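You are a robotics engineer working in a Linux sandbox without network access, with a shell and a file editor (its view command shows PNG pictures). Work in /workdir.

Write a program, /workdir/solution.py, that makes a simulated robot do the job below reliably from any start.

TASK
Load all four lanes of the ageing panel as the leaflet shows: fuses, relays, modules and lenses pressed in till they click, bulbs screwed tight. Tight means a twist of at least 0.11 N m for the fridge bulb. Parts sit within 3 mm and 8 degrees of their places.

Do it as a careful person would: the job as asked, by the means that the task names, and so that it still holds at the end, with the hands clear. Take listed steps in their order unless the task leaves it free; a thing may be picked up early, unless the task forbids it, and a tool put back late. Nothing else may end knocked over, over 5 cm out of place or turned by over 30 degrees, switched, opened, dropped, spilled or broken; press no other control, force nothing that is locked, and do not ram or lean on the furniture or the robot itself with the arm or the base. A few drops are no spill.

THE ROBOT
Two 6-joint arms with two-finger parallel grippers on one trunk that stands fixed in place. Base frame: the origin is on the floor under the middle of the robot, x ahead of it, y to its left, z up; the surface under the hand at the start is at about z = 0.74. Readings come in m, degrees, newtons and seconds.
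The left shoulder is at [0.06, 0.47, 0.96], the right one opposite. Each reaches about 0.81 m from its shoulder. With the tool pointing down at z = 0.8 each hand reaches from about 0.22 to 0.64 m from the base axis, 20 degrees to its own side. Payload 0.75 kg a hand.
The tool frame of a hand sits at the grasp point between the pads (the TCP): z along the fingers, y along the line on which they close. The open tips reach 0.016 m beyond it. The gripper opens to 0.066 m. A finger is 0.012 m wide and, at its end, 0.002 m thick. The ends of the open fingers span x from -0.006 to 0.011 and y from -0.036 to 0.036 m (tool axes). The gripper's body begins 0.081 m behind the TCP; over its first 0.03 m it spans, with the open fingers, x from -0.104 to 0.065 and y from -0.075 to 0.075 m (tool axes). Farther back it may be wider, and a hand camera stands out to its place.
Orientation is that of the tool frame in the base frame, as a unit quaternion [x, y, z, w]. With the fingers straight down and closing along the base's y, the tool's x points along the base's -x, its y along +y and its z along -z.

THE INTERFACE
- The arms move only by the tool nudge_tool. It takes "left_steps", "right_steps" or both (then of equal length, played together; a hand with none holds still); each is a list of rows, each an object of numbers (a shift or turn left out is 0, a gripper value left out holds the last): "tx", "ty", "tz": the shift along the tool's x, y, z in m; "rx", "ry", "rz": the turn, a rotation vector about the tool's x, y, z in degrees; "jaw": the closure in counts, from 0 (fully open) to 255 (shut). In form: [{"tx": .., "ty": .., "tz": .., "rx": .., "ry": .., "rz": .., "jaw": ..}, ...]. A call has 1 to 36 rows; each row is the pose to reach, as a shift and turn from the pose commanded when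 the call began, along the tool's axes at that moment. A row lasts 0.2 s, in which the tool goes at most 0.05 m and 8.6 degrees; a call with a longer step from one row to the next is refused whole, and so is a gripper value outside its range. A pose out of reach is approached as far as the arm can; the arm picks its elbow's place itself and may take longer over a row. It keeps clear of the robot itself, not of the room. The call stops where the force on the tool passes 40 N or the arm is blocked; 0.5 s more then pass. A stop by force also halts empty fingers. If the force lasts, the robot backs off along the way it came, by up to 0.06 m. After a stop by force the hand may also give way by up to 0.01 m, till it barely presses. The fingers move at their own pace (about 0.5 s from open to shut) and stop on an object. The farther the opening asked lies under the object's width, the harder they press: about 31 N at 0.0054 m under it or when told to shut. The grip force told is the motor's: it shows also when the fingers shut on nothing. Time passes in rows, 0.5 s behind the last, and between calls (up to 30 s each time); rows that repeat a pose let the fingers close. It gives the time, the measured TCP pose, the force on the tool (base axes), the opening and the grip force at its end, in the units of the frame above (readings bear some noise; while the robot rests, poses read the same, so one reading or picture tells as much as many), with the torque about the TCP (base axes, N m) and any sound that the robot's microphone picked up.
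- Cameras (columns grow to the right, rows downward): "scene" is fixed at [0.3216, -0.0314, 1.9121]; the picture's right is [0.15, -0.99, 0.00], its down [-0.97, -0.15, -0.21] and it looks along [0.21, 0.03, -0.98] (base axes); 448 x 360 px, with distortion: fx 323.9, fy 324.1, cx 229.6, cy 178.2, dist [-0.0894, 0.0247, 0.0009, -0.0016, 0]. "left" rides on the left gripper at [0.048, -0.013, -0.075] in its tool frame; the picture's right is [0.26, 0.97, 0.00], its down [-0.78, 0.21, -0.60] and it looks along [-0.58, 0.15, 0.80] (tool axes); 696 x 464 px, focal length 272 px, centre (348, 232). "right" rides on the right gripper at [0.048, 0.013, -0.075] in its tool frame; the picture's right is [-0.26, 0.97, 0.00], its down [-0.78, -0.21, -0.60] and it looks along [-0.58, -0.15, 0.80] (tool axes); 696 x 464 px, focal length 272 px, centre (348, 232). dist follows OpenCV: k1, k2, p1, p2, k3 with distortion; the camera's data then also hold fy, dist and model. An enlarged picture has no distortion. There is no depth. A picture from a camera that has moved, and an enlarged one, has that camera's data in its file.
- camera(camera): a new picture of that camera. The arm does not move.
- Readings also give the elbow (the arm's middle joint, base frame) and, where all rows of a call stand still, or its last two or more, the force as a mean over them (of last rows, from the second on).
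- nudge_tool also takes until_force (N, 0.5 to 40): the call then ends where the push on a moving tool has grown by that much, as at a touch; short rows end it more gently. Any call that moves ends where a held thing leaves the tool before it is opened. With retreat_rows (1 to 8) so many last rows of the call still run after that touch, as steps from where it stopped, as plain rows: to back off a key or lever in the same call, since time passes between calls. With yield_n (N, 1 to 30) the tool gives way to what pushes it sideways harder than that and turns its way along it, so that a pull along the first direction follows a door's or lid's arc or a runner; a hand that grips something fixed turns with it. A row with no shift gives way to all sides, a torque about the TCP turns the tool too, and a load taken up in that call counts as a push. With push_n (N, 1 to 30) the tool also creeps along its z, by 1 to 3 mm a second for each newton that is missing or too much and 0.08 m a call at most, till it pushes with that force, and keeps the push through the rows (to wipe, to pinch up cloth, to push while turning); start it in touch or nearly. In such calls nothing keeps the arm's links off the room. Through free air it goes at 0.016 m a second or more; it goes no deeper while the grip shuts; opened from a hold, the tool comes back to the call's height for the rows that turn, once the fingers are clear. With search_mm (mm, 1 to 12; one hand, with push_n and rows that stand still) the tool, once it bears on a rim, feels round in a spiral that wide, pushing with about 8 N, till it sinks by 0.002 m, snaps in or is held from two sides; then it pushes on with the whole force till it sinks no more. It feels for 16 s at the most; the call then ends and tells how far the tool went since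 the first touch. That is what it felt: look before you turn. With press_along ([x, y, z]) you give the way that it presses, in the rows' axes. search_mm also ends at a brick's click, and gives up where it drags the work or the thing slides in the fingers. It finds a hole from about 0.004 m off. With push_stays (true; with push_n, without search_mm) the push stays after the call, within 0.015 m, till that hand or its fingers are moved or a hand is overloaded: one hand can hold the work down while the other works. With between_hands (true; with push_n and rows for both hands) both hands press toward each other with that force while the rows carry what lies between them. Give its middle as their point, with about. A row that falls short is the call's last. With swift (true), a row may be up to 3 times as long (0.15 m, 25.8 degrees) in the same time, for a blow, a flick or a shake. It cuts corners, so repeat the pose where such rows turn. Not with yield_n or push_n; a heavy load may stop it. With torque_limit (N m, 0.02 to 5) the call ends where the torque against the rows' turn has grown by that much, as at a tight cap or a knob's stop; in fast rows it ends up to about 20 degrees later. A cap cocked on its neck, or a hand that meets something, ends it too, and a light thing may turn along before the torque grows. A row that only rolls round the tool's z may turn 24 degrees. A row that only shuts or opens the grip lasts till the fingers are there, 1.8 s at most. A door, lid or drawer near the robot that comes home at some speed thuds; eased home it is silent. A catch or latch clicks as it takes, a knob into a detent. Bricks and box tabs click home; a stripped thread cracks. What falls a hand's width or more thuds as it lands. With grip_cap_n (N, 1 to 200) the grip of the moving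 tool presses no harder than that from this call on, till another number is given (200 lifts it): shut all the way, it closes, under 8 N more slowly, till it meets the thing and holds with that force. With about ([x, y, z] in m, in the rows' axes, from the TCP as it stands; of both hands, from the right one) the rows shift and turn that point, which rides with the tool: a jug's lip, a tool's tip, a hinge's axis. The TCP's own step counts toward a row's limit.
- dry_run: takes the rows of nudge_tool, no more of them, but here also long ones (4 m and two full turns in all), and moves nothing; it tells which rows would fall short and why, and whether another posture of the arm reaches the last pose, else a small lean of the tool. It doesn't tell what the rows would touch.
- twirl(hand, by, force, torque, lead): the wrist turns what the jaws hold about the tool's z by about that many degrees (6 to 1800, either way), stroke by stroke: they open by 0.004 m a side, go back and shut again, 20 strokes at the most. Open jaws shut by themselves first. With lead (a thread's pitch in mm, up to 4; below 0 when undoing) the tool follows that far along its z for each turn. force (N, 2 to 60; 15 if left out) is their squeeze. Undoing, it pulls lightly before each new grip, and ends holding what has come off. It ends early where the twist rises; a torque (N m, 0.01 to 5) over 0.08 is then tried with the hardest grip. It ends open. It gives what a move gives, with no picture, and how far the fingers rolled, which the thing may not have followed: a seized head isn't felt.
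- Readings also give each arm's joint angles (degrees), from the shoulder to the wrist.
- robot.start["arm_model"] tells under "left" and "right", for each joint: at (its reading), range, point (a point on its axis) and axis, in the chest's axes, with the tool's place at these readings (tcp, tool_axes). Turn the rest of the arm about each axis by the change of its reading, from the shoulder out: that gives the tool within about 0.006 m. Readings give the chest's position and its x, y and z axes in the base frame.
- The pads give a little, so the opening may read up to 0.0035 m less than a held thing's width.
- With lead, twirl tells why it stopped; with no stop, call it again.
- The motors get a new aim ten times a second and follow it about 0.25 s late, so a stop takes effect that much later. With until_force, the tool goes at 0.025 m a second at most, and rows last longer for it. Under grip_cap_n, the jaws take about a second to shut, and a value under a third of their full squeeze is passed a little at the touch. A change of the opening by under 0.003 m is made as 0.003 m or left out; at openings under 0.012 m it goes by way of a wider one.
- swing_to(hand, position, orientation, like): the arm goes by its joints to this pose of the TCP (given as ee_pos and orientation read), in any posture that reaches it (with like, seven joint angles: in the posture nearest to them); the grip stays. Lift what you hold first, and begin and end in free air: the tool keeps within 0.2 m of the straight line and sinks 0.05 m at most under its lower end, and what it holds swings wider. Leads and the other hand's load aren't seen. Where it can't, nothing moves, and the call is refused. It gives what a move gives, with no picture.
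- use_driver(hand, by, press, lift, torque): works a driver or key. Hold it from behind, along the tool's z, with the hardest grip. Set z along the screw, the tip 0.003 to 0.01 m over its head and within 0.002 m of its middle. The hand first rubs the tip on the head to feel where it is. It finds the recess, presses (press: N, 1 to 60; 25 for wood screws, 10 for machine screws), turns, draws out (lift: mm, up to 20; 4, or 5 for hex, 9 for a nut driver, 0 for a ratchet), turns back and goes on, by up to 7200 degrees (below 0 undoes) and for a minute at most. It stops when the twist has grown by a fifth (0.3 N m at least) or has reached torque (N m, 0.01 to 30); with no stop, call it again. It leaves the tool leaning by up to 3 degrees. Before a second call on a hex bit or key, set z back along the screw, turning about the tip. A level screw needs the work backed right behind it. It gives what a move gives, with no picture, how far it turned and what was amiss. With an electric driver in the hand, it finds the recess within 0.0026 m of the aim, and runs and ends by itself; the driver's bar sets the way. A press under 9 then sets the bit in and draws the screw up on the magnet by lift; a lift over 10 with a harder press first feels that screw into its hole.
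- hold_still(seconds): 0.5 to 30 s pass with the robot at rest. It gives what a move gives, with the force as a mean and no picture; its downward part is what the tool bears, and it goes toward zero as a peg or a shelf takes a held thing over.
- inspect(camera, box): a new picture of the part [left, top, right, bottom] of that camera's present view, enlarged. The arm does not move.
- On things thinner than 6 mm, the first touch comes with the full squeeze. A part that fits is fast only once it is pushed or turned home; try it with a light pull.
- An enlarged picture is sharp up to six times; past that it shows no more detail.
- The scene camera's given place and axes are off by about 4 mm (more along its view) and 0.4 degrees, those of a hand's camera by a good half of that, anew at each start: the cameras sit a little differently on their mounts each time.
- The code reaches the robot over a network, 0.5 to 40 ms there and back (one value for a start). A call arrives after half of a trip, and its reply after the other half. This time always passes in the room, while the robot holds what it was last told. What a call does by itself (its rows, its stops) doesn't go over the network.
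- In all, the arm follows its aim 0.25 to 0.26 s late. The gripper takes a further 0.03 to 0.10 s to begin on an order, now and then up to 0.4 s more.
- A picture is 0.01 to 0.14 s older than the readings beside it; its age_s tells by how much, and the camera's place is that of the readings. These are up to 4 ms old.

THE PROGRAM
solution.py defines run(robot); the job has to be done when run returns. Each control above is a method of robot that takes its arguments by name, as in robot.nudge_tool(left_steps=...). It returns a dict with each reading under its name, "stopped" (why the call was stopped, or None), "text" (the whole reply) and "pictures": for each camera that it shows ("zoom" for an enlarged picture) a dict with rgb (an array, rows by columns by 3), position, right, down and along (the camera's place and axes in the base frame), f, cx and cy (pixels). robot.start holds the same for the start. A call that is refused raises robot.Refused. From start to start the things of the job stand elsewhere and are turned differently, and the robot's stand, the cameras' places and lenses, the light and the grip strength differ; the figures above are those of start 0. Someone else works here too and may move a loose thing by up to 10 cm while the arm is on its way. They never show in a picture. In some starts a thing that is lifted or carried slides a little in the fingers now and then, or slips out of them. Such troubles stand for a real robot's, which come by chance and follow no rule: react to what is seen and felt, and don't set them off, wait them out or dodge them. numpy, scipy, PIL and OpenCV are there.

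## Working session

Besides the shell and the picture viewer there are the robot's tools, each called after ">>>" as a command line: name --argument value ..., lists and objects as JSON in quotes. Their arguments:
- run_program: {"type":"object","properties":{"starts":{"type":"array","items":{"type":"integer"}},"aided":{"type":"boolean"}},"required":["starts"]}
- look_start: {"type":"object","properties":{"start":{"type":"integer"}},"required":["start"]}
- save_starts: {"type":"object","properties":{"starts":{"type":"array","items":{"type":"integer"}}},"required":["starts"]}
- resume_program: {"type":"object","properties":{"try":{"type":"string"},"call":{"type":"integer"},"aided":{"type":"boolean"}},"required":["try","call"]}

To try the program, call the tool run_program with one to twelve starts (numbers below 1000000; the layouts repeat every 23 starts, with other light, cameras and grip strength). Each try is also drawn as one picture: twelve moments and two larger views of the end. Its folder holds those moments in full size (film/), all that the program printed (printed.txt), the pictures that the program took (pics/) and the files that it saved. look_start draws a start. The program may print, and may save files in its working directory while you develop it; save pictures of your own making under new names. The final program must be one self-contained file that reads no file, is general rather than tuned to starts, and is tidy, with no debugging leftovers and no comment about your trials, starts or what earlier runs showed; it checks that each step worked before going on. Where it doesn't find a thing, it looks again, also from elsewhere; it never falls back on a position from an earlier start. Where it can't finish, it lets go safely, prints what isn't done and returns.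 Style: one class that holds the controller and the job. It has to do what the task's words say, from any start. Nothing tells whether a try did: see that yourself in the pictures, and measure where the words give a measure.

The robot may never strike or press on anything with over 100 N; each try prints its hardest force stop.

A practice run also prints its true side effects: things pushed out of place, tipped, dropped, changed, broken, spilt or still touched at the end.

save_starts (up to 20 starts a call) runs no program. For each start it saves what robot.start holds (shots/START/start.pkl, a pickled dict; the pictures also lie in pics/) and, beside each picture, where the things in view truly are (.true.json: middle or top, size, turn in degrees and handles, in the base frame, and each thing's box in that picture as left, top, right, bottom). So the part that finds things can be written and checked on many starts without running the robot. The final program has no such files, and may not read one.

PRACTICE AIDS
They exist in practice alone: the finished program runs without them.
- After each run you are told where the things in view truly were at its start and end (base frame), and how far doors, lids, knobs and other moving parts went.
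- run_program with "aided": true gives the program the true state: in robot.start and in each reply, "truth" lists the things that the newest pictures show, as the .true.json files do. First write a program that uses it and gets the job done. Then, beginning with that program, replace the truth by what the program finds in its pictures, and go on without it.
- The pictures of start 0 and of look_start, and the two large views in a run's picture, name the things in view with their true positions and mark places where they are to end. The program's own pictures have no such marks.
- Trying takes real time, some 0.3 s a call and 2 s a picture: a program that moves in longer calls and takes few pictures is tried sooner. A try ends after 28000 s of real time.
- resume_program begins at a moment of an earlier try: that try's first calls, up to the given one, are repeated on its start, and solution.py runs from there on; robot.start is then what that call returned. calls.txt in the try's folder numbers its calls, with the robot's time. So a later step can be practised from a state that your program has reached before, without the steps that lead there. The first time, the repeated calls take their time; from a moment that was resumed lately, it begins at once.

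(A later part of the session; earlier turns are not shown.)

```bash
cd /workdir && cmp solution.py dev/final_052.py && echo "solution.py is the tidy final"; echo ==1536; grep -n -B14 -A8 "stopped in row" runs/055_start1536/dev.txt | grep -v sight | cut -c1-200; echo ==1535; grep -n -B12 -A16 "TROUBLE" runs/055_start1535/dev.txt | grep -v "sight\|  al " | cut -c1-200
```

```text
solution.py is the tidy final
==1536
249-   #172 nu l 2  t 269.0 p 522.2 9.2 797.8 F 1 0 2 M 0.07 0.12 -0.08 w 12.5 32.9 
250-   al [-1.4  -0.48  6.   -0.49  0.48 -0.15]
251-   #173 nu l 2  t 269.9 p 520.3 7.8 797.6 F 3 -2 0 M 0.01 -0.18 0.04 w 12.5 33.1 
252-   al [ 0.54  0.92  5.79 -0.59  0.29  0.01]
253-   #174 nu l 2  t 270.9 p 519.2 6.6 798.2 F -2 1 1 M 0.03 -0.16 0.07 w 12.5 33.1 
254-   al [ 1.92  2.16  6.45 -0.19 -0.14  0.15]
255-   #175 nu l 2  t 271.8 p 520.1 8.4 798.8 F -10 6 0 M -0.01 -0.14 0.09 w 12.5 33.5 
256-   al [ 1.22  0.27  7.05 -0.25 -0.36  0.13]
257-   #176 nu l 2  t 272.7 p 523.0 8.5 798.9 F 1 0 1 M -0.02 0.18 -0.03 w 12.5 32.7 
258-   al [-1.99  0.16  7.15 -0.14  0.38 -0.41]
259-   #177 nu l 5  t 274.3 p 522.5 9.3 793.2 F 1 -2 2 M 0.13 0.08 -0.09 w 12.5 33.1 
261-   held fuse 0.95 0.91 [-0.01  0.05  0.01  0.07  0.13 -0.02] at [523.5   5.7 782.3] 
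262-   off [ 3.08 -1.02  7.07  0.16 -0.54  0.42]
263:   #179 nu l 2  t 275.6 p 519.6 8.4 792.0 F 0 0 0 M -0.01 -0.14 0.0 w 12.5 32.6 stops so far: 1, the hardest at 40 N / stopped in row 2 (left hand): the force on the tool passed its limit at 40 N 
264-   #180 nu l 4  t 277.0 p 519.5 8.2 792.8 F 6 -6 -4 M 0.11 0.06 -0.11 w 12.5 32.7 stops so far: 1, the hardest at 40 N
266-   held fuse 0.95 0.92 [-0.06 -0.14  0.63 -0.28  0.09 -0.12] at [520.3   4.5 782.5] 
267-   al [ 0.09  1.61  1.49 -0.23 -0.23 -0.13]
268-   #182 nu l 2  t 278.4 p 519.1 9.0 796.1 F -2 2 -2 M -0.04 -0.12 0.07 w 12.5 32.2 stops so far: 1, the hardest at 40 N
269-   al [ 1.52  0.36  4.85 -0.16 -1.13  0.21]
270-   #183 nu l 2  t 279.3 p 520.7 8.9 796.0 F 9 -7 -3 M 0.01 0.16 -0.07 w 12.5 33.1 stops so far: 1, the hardest at 40 N
271-   al [-0.24  0.45  4.73 -0.22 -0.74  0.07]
==1535
1270-   #817 nu r 2  t 1375.5 p 604.1 6.5 831.3 F -9 -7 1 M 0.09 -0.16 -0.01 w 36.4 0.1 
1272-   #818 nu r 2  t 1376.5 p 606.0 4.5 830.9 F 5 4 0 M -0.06 0.18 0.03 w 36.4 0.0 
1274-   #819 nu r 1 {'grip_cap_n': 20} t 1377.6 p 604.7 4.9 830.2 F -7 -6 2 M 0.15 -0.04 0.0 w 23.8 18.3 
1275-   held bulb 0.88 0.89 [ 1.33  1.14 -0.69  2.03 -1.47  0.24] at [610.2   5.1 806.5] 
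1276-   #821 nu r 4  t 1379.2 p 605.7 3.1 829.3 F -13 -9 1 M 0.01 -0.19 -0.09 w 23.5 17.8 
1277-   #822 nu r 3  t 1380.3 p 604.9 1.3 830.5 F 8 8 -14 M 0.22 -0.2 -0.09 w 23.5 17.1 
1278-   #823 nu r 2  t 1381.2 p 604.8 1.5 830.5 F -5 -3 -5 M 0.1 0.06 0.03 w 23.5 16.9 
1279-   #824 nu r 1  t 1382.2 p 604.7 1.4 831.2 F -8 -5 0 M 0.17 -0.14 -0.06 w 36.4 0.0 
1280-   #825 nu r 6  t 1383.9 p 604.5 1.4 870.5 F 8 6 -5 M 0.16 -0.09 -0.08 w 36.4 0.0 
1281:   TROUBLE carry
1282-   TRUTH []
1283-   #827 nu r 1  t 1384.7 p 604.5 1.4 870.9 F 8 6 -3 M 0.13 -0.08 -0.09 w 36.4 0.1 
1284-   #828 nu r 7  t 1386.6 p 603.3 0.2 909.0 F 0 0 -4 M 0.16 -0.11 -0.08 w 36.4 0.1 
1285-PLAN bulb right from [0.609 0.003 0.808] yaw 31 lean 52 q [44, 59, 54, -35, 18, 36] to 1 [ 0.61  -0.065  0.799] yaw 15 lean 55 q [43, 53, 69, -77, 23, 88]
1286-   #829 nu r 12  t 1389.6 p 599.5 7.1 868.8 F 4 4 1 M -0.1 0.12 -0.1 w 36.4 0.1 
1288-   find bulb 0.82 0.80 [ 0.67  2.09 -0.15  1.61 -1.13 -0.  ] at [609.3   4.9 807.5] 
1289-   #831 nu r 2  t 1391.6 p 601.6 6.0 866.3 F 4 5 0 M -0.08 0.13 -0.1 w 36.4 0.1 
1291-   #832 nu r 9  t 1393.9 p 602.4 6.7 834.7 F -7 -9 3 M -0.12 0.01 -0.06 w 36.4 0.0 
1293-   #833 nu r 2  t 1394.9 p 602.4 8.2 836.0 F -2 -1 2 M -0.18 0.0 -0.07 w 36.4 0.0 
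1295-   #834 nu r 2  t 1395.8 p 604.6 6.0 832.6 F -1 1 3 M -0.1 0.09 -0.11 w 36.4 0.0 
1297-   #835 nu r 2  t 1396.8 p 602.3 6.6 830.8 F -1 -1 1 M 0.11 -0.09 0.1 w 36.4 0.1 
```

```bash
cd /workdir && echo ==1531; awk '/===== fuse 3/,/===== fuse 2/' runs/055_start1531/dev.txt | grep -v "sight\|  al " | tail -n +42 | cut -c1-170 | head -120
```

```text
==1531
   #84 nu r 2  t 137.2 p 522.7 -209.6 799.6 F 4 1 -4 M -0.03 -0.14 -0.12 w 12.7 30.0 
   #85 nu r 2  t 138.1 p 524.2 -210.0 799.5 F 6 1 -4 M -0.05 0.13 0.14 w 12.7 29.6 
   #86 nu r 5  t 139.7 p 522.8 -209.6 796.6 F -4 -1 6 M 0.0 0.09 -0.01 w 12.7 30.0 
   held fuse 0.92 0.92 [ 0.04  0.12 -0.05  0.36 -0.2   0.48] at [ 515.1 -205.4  781.3] 
   off [ 0.04  1.21  6.1   0.07 -0.33  0.37]
   #88 nu r 6  t 141.8 p 522.7 -210.1 791.9 F -2 0 18 M 0.25 0.17 -0.07 w 12.7 29.8 
   pressed 12 [-0.04 -0.63 -4.71 -0.5  -0.32  0.41]
   held fuse 0.89 0.88 [ 0.13  0.9   0.36  6.19  0.24 -0.4 ] at [ 515.2 -205.1  777. ] 
   after [ 0.18  2.27  1.85  5.7  -0.45  0.35]
   #90 nu r 2  t 143.1 p 522.6 -210.1 792.1 F 0 1 0 M 0.05 0.17 0.06 w 12.7 30.8 
   #91 nu r 4  t 144.4 p 522.5 -210.1 792.3 F 9 3 -12 M 0.23 0.21 -0.02 w 12.7 30.1 
   held fuse 0.87 0.85 [ 0.03  0.28 -0.09  0.25 -0.02 -0.03] at [ 515.  -204.9  777.2] 
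   #93 nu r 4  t 146.2 p 522.1 -208.7 793.1 F 12 7 -16 M 0.22 0.03 -0.05 w 12.7 29.7 
   held fuse 0.90 0.87 [-0.   -0.46 -0.    6.07  0.19  0.48] at [ 514.7 -206.   777.4] 
   #95 nu r 2  t 147.5 p 522.0 -208.3 793.3 F 14 6 -12 M 0.17 0.11 0.02 w 12.7 30.0 
   #96 nu r 2  t 148.5 p 521.8 -208.0 793.7 F 17 9 -16 M 0.23 0.04 0.0 w 12.7 29.9 
   #97 nu r 2  t 149.4 p 521.2 -210.0 800.9 F 8 4 -10 M 0.16 -0.21 -0.06 w 12.7 30.1 
   #98 nu r 2  t 150.3 p 521.4 -210.0 801.6 F -2 0 -8 M 0.13 -0.14 -0.09 w 12.7 29.7 
   #99 nu r 2  t 151.2 p 521.9 -210.3 802.3 F 1 1 -8 M 0.08 0.22 0.1 w 12.7 29.7 
   #100 nu r 2  t 152.1 p 522.0 -210.1 802.3 F -5 0 -9 M 0.11 -0.01 -0.09 w 12.7 30.7 
   #101 nu r 5  t 153.7 p 522.1 -209.3 800.0 F -6 -2 6 M -0.16 0.05 0.09 w 12.7 29.6 
   held fuse 0.94 0.90 [-0.04 -0.25 -0.34 15.14 -0.17  0.25] at [ 515.2 -208.1  783.7] 
   off [ 0.3   0.75  8.85 17.06 -0.96  0.05]
   #103 nu r 2  t 155.0 p 522.1 -209.2 799.9 F -2 0 0 M 0.04 0.12 -0.03 w 12.7 30.4 
   #104 nu r 4  t 156.3 p 521.9 -209.2 800.0 F 8 4 -9 M 0.2 0.09 -0.04 w 12.7 29.7 
   TROUBLE carry
   TRUTH []
   NOTE refused the pose is out of reach
   #106 nu r 2  t 157.3 p 521.6 -209.7 801.4 F 5 2 -10 M 0.18 -0.26 -0.04 w 12.7 30.3 
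   #107 nu r 2  t 158.2 p 521.8 -209.7 801.5 F 4 1 -1 M 0.03 0.23 0.08 w 12.7 29.8 
   #108 nu r 1  t 159.9 p 521.4 -209.9 801.4 F -4 -1 -1 M 0.02 -0.16 -0.1 w 24.8 0.0 
   #109 nu r 5  t 161.5 p 522.4 -210.3 831.3 F 2 1 -5 M 0.06 -0.18 -0.09 w 24.8 0.0 
   #110 nu r 1  t 162.2 p 522.6 -210.2 831.6 F 1 1 -4 M 0.08 -0.14 -0.12 w 24.8 0.1 
   #111 nu r 7  t 164.1 p 522.4 -210.4 870.8 F -1 0 -3 M 0.12 -0.17 -0.11 w 24.8 0.0 
   #112 nu l 12  t 167.0 p 274.0 512.9 1002.0 F 2 0 -4 M 0.06 -0.17 -0.01 w 24.8 0.0 
   #113 nu r 36  t 174.8 p 141.7 -710.2 1000.2 F 1 -5 0 M -0.15 -0.08 -0.01 w 24.8 0.0 
   #114 nu r 6  t 176.5 p 81.3 -689.1 1002.0 F 1 -2 1 M -0.15 -0.06 -0.02 w 24.8 0.1 
   #133 nu l 23  t 201.1 p 405.5 247.7 918.2 F -5 4 -1 M -0.08 -0.05 -0.01 w 65.7 0.0 
   #135 nu l 9  t 204.8 p 540.8 242.3 931.4 F -6 3 1 M 0.04 0.15 0.05 w 65.7 0.1 
   #137 nu l 13  t 209.5 p 400.7 94.7 920.2 F -5 6 0 M -0.12 -0.15 0.0 w 65.7 0.0 
   #139 nu l 12  t 213.8 p 287.2 198.8 947.0 F 4 -6 -2 M -0.09 -0.17 -0.06 w 65.7 0.0 
   #141 nu l 20  t 219.8 p 309.9 427.4 930.3 F 5 -2 0 M 0.02 0.19 0.03 w 65.7 0.1 
   #142 nu r 34  t 227.3 p 331.5 -415.2 947.3 F -4 -1 0 M 0.02 -0.01 -0.08 w 66.0 0.0 
   #144 nu r 14  t 231.9 p 530.8 -419.4 929.0 F -7 -1 0 M 0.06 0.15 -0.04 w 66.0 0.0 
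   #146 nu r 16  t 236.8 p 398.4 -143.5 919.2 F -7 -5 -1 M 0.1 -0.2 0.02 w 66.0 0.1 
   #148 nu r 8  t 240.3 p 279.8 -115.6 951.4 F 5 6 -1 M 0.11 -0.17 -0.01 w 66.0 0.0 
   #150 nu r 25  t 247.2 p 304.6 -416.6 932.3 F 6 1 1 M 0.03 0.18 -0.06 w 66.0 0.0 
PLAN fuse right from [ 0.515 -0.209  0.785] yaw 91 lean 21 q [22, 40, 83, 26, 49, -83] to 3 [ 0.515 -0.207  0.775] yaw 90 lean 5 q [28, 45, 72, 6, 59, -63]
   #151 nu r 25  t 252.9 p 521.7 -209.0 832.3 F -7 -3 2 M -0.1 0.14 0.08 w 24.5 0.2 
   find fuse 0.91 0.89 [-0.22 -0.11 -0.48  1.78  0.59  0.26] at [ 514.8 -208.8  784.7] 
   #153 nu r 8  t 255.4 p 521.2 -209.5 801.3 F 0 0 4 M -0.05 0.19 0.09 w 24.5 0.1 
   #154 nu r 2  t 256.4 p 521.5 -209.4 800.1 F -1 0 2 M 0.03 0.2 0.03 w 24.5 0.0 
   #155 nu r 1 {'grip_cap_n': 200} t 257.3 p 521.5 -209.4 800.1 F -5 -2 1 M 0.01 -0.05 -0.08 w 12.7 30.1 
   held fuse 0.92 0.88 [-0.02  0.32  0.4   1.03  0.04  0.12] at [ 514.9 -208.5  785.1] 
   #157 nu r 3  t 258.6 p 522.7 -210.6 813.6 F 2 0 -4 M -0.02 -0.18 -0.03 w 12.4 29.4 
   #158 nu r 10  t 261.1 p 520.1 -201.0 811.6 F 0 1 3 M -0.07 0.21 -0.01 w 12.7 30.2 
   held fuse 0.94 0.93 [ 0.13  0.35 -1.33 14.54  0.16  0.05] at [ 514.8 -205.8  796.1] 
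   #160 nu r 7  t 263.4 p 519.3 -200.1 795.8 F -5 -4 2 M -0.08 0.1 -0.04 w 12.7 30.6 
   held fuse 0.95 0.93 [-0.02  0.17  0.21  0.   -0.06 -1.56] at [ 514.7 -208.8  782.6] 
   #162 nu r 2  t 264.8 p 520.2 -197.2 796.3 F 8 5 -3 M -0.08 0.19 -0.04 w 12.7 30.4 
   #163 nu r 5  t 266.3 p 520.1 -196.4 794.9 F -6 -5 4 M 0.06 -0.11 0.01 w 12.7 30.4 
   held fuse 0.99 0.95 [-0.14 -0.05  0.35  0.04 -0.02  0.74] at [ 515.7 -205.   781.9] 
   off [ 0.12  1.35  6.4  -0.28 -0.52  0.35]
   #165 nu r 2  t 267.7 p 520.0 -196.4 795.0 F -2 -2 -1 M 0.08 -0.15 0.02 w 12.7 30.3 
   #166 nu r 4  t 269.0 p 520.8 -195.6 797.8 F 7 5 -2 M -0.11 0.14 -0.03 w 12.7 30.1 
   held fuse 0.94 0.90 [ 0.01  0.05 -0.04  0.23  0.14  0.09] at [ 516.6 -204.   784.6] 
   #168 nu r 2  t 270.3 p 520.0 -195.7 798.4 F -2 -2 -2 M 0.07 -0.18 0.07 w 12.7 30.1 
   #169 nu r 2  t 271.2 p 524.3 -195.4 800.1 F 9 5 -3 M -0.09 0.16 -0.04 w 12.7 29.5 
   #170 nu r 2  t 272.1 p 521.6 -196.4 799.9 F 8 5 -2 M 0.02 -0.11 0.0 w 12.7 30.0 
   #171 nu r 5  t 273.6 p 520.2 -197.1 794.7 F -8 -5 6 M 0.14 -0.05 0.05 w 12.7 30.3 
   held fuse 0.96 0.92 [-0.03 -0.04  0.04 -0.21 -0.02 -0.14] at [ 515.8 -205.5  781.5] 
   off [-0.01  0.8   6.18  0.07 -0.13  0.14]
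   #173 nu r 6  t 275.8 p 520.3 -197.1 788.2 F 0 -1 17 M -0.32 0.19 0.04 w 12.7 30.0 heard: snap
   pressed 12 [-0.01  0.03 -6.53  0.17  0.32 -0.1 ]
   #174 nu r 2  t 276.7 p 520.1 -197.1 788.5 F -2 -1 -2 M 0.1 -0.18 0.1 w 12.7 30.1 
   #175 nu r 1  t 277.4 p 520.1 -197.1 788.6 F -2 -2 -1 M 0.1 -0.15 0.08 w 24.5 0.0 
   #176 nu r 4  t 278.7 p 520.8 -196.1 811.6 F 1 0 -4 M 0.11 -0.17 0.03 w 24.5 0.1 
   home fuse 0.94 0.93 [-0.01  0.71  0.33 -0.04 -0.01 -0.29] at [ 515.8 -205.7  775.6] 
   ===== fuse 2
```

```bash
cd /workdir && echo ==1532; awk '/===== fuse 0/,/===== blue relay 3/' runs/055_start1532/dev.txt | grep -v "sight\|  al " | cut -c1-150 | head -110
```

```text
==1532
   ===== fuse 0
PLAN fuse left from [0.58  0.309 0.753] yaw -3 lean 40 q [20, 38, 104, -91, 14, 106] to 0 [0.527 0.007 0.775] yaw -90 lean 40 q [34, 62, 49, 46, 54, -
   #180 nu r 31  t 299.5 p 293.8 -426.9 930.3 F 4 1 -1 M 0.11 -0.17 -0.01 w 24.8 0.1 
   #181 nu l 24  t 305.0 p 580.9 330.7 790.3 F -4 0 4 M 0.07 0.05 0.19 w 24.8 0.1 
   find fuse 0.96 0.93 [ 0.2  -0.05 -1.23  0.    0.   -0.58] at [580.2 309.3 752.1] 
   #183 nu l 6  t 306.9 p 584.4 331.0 769.5 F -3 2 5 M -0.15 0.09 -0.02 w 24.8 0.1 
   #184 nu l 2  t 307.8 p 584.1 331.8 768.7 F 0 1 2 M -0.16 0.09 -0.06 w 24.8 0.0 
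   #185 nu l 2  t 308.7 p 582.8 332.2 767.8 F 5 -2 -5 M -0.03 0.0 -0.03 w 24.8 0.1 
   #186 nu l 1 {'grip_cap_n': 200} t 309.6 p 582.7 332.2 767.9 F 6 -1 0 M -0.16 0.04 -0.04 w 12.9 24.1 
   held fuse 0.95 0.90 [-0.4  -0.08 -0.16  0.01  0.04 -0.38] at [579.8 309.1 751.9] 
   #188 nu l 3  t 311.0 p 581.2 332.9 780.4 F 6 -3 -7 M 0.1 -0.04 0.05 w 12.9 23.8 
   #189 nu l 33  t 318.1 p 527.4 15.9 816.7 F -8 6 2 M 0.12 0.08 -0.14 w 12.9 23.9 
   held fuse 0.93 0.89 [ 0.12 -0.39 -0.22  0.05  0.12  0.27] at [526.1   7.5 794.1] 
   #191 nu l 4  t 319.9 p 530.1 15.0 809.6 F -2 2 2 M 0.15 0.06 -0.16 w 12.9 23.8 
   held fuse 0.94 0.90 [ 0.05 -0.24 -0.09 -0.13 -0.01 -0.17] at [528.9   6.3 787. ] 
   #193 nu l 2  t 321.3 p 529.8 14.8 810.0 F -10 7 2 M -0.08 -0.08 0.14 w 12.9 24.3 
   #194 nu l 2  t 322.2 p 530.6 14.6 809.5 F -7 6 2 M -0.03 0.18 -0.08 w 12.9 23.8 
   #195 nu l 2  t 323.1 p 528.8 12.5 810.4 F -3 2 1 M 0.06 -0.09 0.06 w 12.9 24.0 
   #196 nu l 2  t 324.1 p 528.9 12.6 811.1 F 1 0 1 M 0.11 0.11 -0.13 w 12.9 24.4 
   #197 nu l 2  t 325.0 p 530.2 13.7 811.3 F 3 -2 0 M 0.09 0.01 -0.08 w 12.9 24.3 
   #198 nu l 5  t 326.5 p 527.9 13.9 804.1 F -3 3 4 M 0.09 0.0 -0.01 w 12.9 24.2 
   held fuse 0.93 0.89 [ 0.03 -0.05  0.02 -0.25  0.07  0.02] at [526.5   5.2 781.5] 
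   off [ 0.1  -1.22  6.27  0.08 -0.11 -0.28]
   #200 nu l 2  t 327.9 p 528.0 14.3 804.3 F 2 0 -1 M 0.11 0.13 -0.17 w 12.9 23.9 
   #201 nu l 4  t 329.2 p 528.3 14.2 805.5 F 5 -3 -5 M -0.02 -0.12 0.14 w 12.9 24.0 
   held fuse 0.90 0.87 [-0.    0.2   0.1  -0.07  0.02  0.03] at [527.    5.8 783. ] 
   #203 nu l 5  t 331.1 p 528.2 13.5 804.1 F -4 2 4 M -0.03 0.11 -0.09 w 12.9 24.0 
   held fuse 0.93 0.89 [-0.02 -0.07 -0.01 -0.01  0.08  0.12] at [526.9   5.  781.6] 
   off [ 0.08 -1.51  6.48  0.32  0.1  -0.25]
   #205 nu l 2  t 332.5 p 528.2 13.5 804.0 F -1 0 -2 M -0.08 0.02 0.03 w 12.9 24.0 
   #206 nu l 4  t 333.9 p 528.1 13.4 805.6 F 8 -5 -5 M 0.07 0.04 -0.05 w 12.9 23.9 
   held fuse 0.91 0.86 [ 0.    0.15  0.03  0.08 -0.    0.08] at [526.9   5.1 783.2] 
   #208 nu l 2  t 335.2 p 527.8 13.2 806.3 F 8 -5 -3 M -0.07 -0.05 0.09 w 12.9 24.3 
   #209 nu l 2  t 336.2 p 528.2 14.3 805.9 F 11 -8 -4 M 0.02 -0.02 -0.02 w 12.9 24.0 
   #210 nu l 5  t 337.7 p 527.8 14.9 804.4 F 1 0 3 M 0.11 0.11 -0.15 w 12.9 24.1 
   held fuse 0.92 0.89 [-0.   -0.14 -0.04 -0.08  0.35 -0.06] at [526.6   6.6 781.9] 
   off [ 0.17  0.02  6.67  0.89  0.31 -0.66]
   #212 nu l 6  t 339.9 p 527.4 14.7 799.5 F 2 -3 16 M 0.0 0.08 0.02 w 12.9 23.8 
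   pressed 12 [-0.09 -0.   -4.62  0.87 -1.04 -0.63]
   held fuse 0.92 0.90 [ 0.01 -0.23  0.26  2.01  0.06  0.78] at [526.6   6.3 777.6] 
   after [ 0.12  0.17  2.72  3.74 -0.67 -0.47]
   #214 nu l 2  t 341.3 p 527.2 14.6 798.7 F 12 -8 0 M 0.12 0.05 -0.11 w 12.9 23.5 
   #215 nu l 4  t 342.6 p 527.1 14.6 798.7 F 12 -10 -11 M -0.1 0.14 0.0 w 12.9 24.3 
   held fuse 0.91 0.89 [ 0.02 -0.24  0.02  1.37  0.43 -0.12] at [526.3   6.  776.9] 
   #217 nu l 4  t 344.4 p 528.3 15.6 800.0 F 20 -17 -12 M 0.06 0.01 -0.18 w 12.9 23.3 
   held fuse 0.89 0.88 [ 0.19 -0.72 -0.39  4.63  0.07 -0.03] at [526.4   5.5 777. ] 
   #219 nu l 2  t 345.8 p 528.9 16.8 801.9 F 9 -9 -8 M 0.05 -0.23 0.13 w 12.9 24.0 
   #220 nu l 2  t 346.7 p 529.1 17.3 802.4 F 16 -12 -12 M 0.14 0.04 -0.15 w 12.9 24.3 
   #221 nu l 2  t 347.6 p 529.2 17.3 804.0 F 10 -9 -11 M 0.14 -0.22 0.17 w 12.9 23.9 
   #222 nu l 2  t 348.5 p 529.6 17.2 805.5 F 11 -6 -11 M 0.24 0.08 -0.16 w 12.9 24.3 
   #223 nu l 2  t 349.5 p 529.7 17.0 806.2 F 9 -3 -8 M 0.25 0.1 -0.17 w 12.9 23.7 
   #224 nu l 2  t 350.4 p 529.9 16.8 806.7 F 0 2 -7 M 0.21 0.04 -0.13 w 12.9 24.2 
   #225 nu l 5  t 351.9 p 529.9 16.5 807.0 F -4 4 3 M -0.04 0.07 -0.18 w 12.9 24.3 
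   held fuse 0.87 0.73 [-0.43 -1.7  -1.21 12.29  0.37 -2.77] at [526.7   4.  782. ] 
   off [ 0.08 -0.56  7.28 14.4   0.98 -3.1 ]
   #227 nu l 6  t 354.8 p 529.1 17.1 801.0 F -3 0 19 M -0.07 0.0 0.16 w 12.9 24.0 
   pressed 12 [-0.56  0.89 -5.86  0.84 -1.02 -0.69]
   held fuse 0.85 0.83 [ 0.41  1.35  0.96 -9.34 -0.18  3.1 ] at [526.5   6.3 777.1] 
   after [ 0.24  0.9   2.3   5.9  -0.1  -0.52]
   #229 nu l 2  t 356.2 p 529.1 17.2 800.8 F 2 -1 -1 M -0.01 -0.07 0.23 w 12.9 23.9 
   #230 nu l 4  t 357.5 p 529.0 17.2 800.8 F 10 -7 -10 M -0.14 0.14 0.03 w 12.9 23.3 
   held fuse 0.86 0.83 [ 0.06 -0.16 -0.01 -0.2  -0.12  0.11] at [526.6   6.3 776.9] 
   #232 nu l 4  t 359.3 p 530.8 18.4 802.4 F 17 -12 -11 M 0.07 -0.01 -0.22 w 12.9 23.9 
   held fuse 0.81 0.70 [-0.64 -0.55  0.03  4.65  0.46 -2.03] at [526.    5.7 777.6] 
   #234 nu l 2  t 361.4 p 531.1 18.7 802.8 F 11 -10 -12 M 0.05 -0.14 0.09 w 12.9 23.8 
   #235 nu l 2  t 362.3 p 531.4 20.2 804.8 F 14 -10 -10 M 0.15 -0.16 0.12 w 12.9 23.7 
   #236 nu l 2  t 363.2 p 531.3 20.2 805.4 F 13 -9 -12 M 0.17 -0.01 -0.2 w 12.9 23.7 
   #237 nu l 2  t 364.2 p 531.4 20.3 805.6 F 15 -10 -12 M 0.13 0.07 -0.2 w 12.9 24.3 
   #238 nu l 2  t 365.1 p 532.0 20.4 806.3 F 10 -6 -12 M 0.26 -0.07 0.01 w 12.9 23.9 
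   #239 nu l 2  t 366.0 p 532.2 20.4 806.6 F 9 -6 -12 M 0.16 0.01 0.0 w 12.9 24.1 
   #240 nu l 5  t 367.6 p 532.0 20.3 807.4 F -12 8 4 M 0.02 -0.08 0.12 w 12.9 23.7 
   held fuse 0.78 0.60 [-0.73  1.05 -0.36  7.73 -0.14 -0.36] at [525.3   7.8 781.8] 
   off [-1.26  2.81  6.94  9.73  1.54 -1.02]
   #242 nu l 2  t 369.8 p 531.9 20.4 807.3 F 3 -2 -2 M -0.11 0.15 -0.16 w 12.9 23.7 
   #243 nu l 4  t 371.1 p 531.7 20.4 807.4 F 6 -5 -8 M -0.07 0.13 -0.02 w 12.9 24.4 
   TROUBLE carry
   TRUTH []
   #245 nu l 36  t 378.9 p 586.7 359.2 793.2 F 4 -4 -7 M 0.06 -0.14 0.13 w 12.9 24.1 
   #246 nu l 5  t 380.4 p 579.1 334.2 784.0 F -4 1 3 M -0.08 0.11 0.02 w 12.9 23.9 
   held fuse 0.86 0.74 [-1.85  0.4  -0.23 -0.29  0.76  0.91] at [578.5 309.2 763.9] 
   #248 nu l 3  t 381.8 p 581.6 333.4 776.2 F -4 1 3 M 0.0 -0.12 0.12 w 12.9 24.1 
   #249 nu l 5  t 383.3 p 581.4 334.1 772.2 F -4 1 8 M 0.01 -0.19 -0.02 w 12.9 24.2 
   #250 nu l 2  t 384.2 p 582.6 333.5 772.1 F -3 1 -1 M 0.02 -0.24 0.0 w 12.9 24.0 
   #251 nu l 1  t 385.2 p 582.7 333.5 772.1 F -2 0 -1 M 0.02 -0.07 0.02 w 24.8 0.1 
   #252 nu l 4  t 386.5 p 583.4 334.4 793.5 F 5 -1 -7 M 0.07 -0.17 -0.02 w 24.8 0.1 
   find fuse 0.87 0.83 [ 0.94  1.31 -0.64  0.   -0.    1.5 ] at [583.  309.7 751.4] 
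PLAN fuse left from [0.583 0.31  0.751] yaw -3 lean 35 q [19, 39, 99, -50, 16, 66] to 0 [0.526 0.007 0.775] yaw -90 lean 35 q [35, 63, 44, 38, 58, -72
   #254 nu l 15  t 390.2 p 580.0 327.5 787.1 F -6 2 4 M 0.07 0.1 0.15 w 24.8 0.0 
   find fuse 0.98 0.94 [-0.08  1.12 -0.1   0.   -0.    0.08] at [582.9 310.8 751.3] 
   #256 nu l 6  t 392.0 p 580.6 331.2 765.6 F -4 1 4 M 0.09 0.08 0.1 w 24.8 0.0 
   #257 nu l 2  t 392.9 p 580.7 330.7 761.7 F -6 3 3 M -0.1 -0.09 -0.11 w 24.8 0.2 
   #258 nu l 2  t 393.9 p 580.8 331.7 765.7 F 2 -1 -5 M -0.04 -0.08 -0.12 w 24.8 0.1 
   #259 nu l 2  t 394.8 p 581.3 331.1 764.5 F -2 0 3 M -0.13 -0.05 -0.08 w 24.8 0.0 
   #260 nu l 2  t 395.7 p 578.6 331.2 762.8 F -4 3 2 M -0.08 -0.1 -0.16 w 24.8 0.0 
   #261 nu l 1 {'grip_cap_n': 200} t 396.7 p 578.6 331.0 762.7 F -4 2 3 M -0.1 -0.16 -0.12 w 12.9 24.1 
   held fuse 0.95 0.88 [-0.43 -0.08  0.33  0.18  0.3  -0.22] at [582.5 310.9 751.7] 
   #263 nu l 3  t 397.9 p 577.7 329.5 776.4 F 6 -2 -6 M -0.1 -0.13 -0.13 w 12.9 24.0 
   #264 nu l 31  t 404.7 p 526.2 14.8 820.1 F 1 0 2 M 0.15 0.07 -0.13 w 12.9 24.4 
   held fuse 0.92 0.86 [ 0.07 -0.4  -0.22 -0.17  0.18 -0.04] at [526.    4.9 799.8] 
   #266 nu l 6  t 406.9 p 527.2 15.6 808.0 F 0 1 3 M 0.11 0.1 -0.12 w 12.9 23.8 
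   held fuse 0.92 0.88 [-0.01  0.18  0.06  0.05  0.13  0.05] at [527.    6.  787.8] 
   #268 nu l 2  t 408.4 p 528.6 16.1 807.8 F -10 6 1 M -0.1 -0.01 0.07 w 12.9 23.6 
   #269 nu l 2  t 409.3 p 528.1 15.3 808.0 F -10 7 2 M -0.05 0.05 0.01 w 12.9 24.1 
   #270 nu l 2  t 410.2 p 529.0 14.4 807.6 F 2 -1 1 M 0.11 0.1 -0.09 w 12.9 24.0 
   #271 nu l 2  t 411.1 p 528.5 13.5 808.3 F 2 -2 0 M 0.04 -0.13 -0.02 w 12.9 24.3 
   #272 nu l 2  t 412.1 p 526.3 13.8 808.1 F -8 4 0 M 0.01 -0.11 0.04 w 12.9 23.8 
   #273 nu l 2  t 413.0 p 528.5 14.7 807.9 F 3 -2 1 M 0.0 0.13 -0.11 w 12.9 24.0 
   #274 nu l 5  t 414.6 p 526.5 15.0 801.6 F -4 3 4 M 0.06 0.02 -0.01 w 12.9 23.6 
   held fuse 0.94 0.90 [-0.03 -0.08 -0.04 -0.35  0.29 -0.24] at [526.2   5.5 781.4] 
   off [-0.03 -1.15  6.32  0.07 -0.22 -0.35]
```

```bash
cd /workdir && cmp solution.py dev/final_052.py && echo same && wc -l solution.py && ls
```

```text
same
1760 solution.py
__pycache__
dev
mk.sh
pics
runs
shots
solution.py
src
start0
v
```

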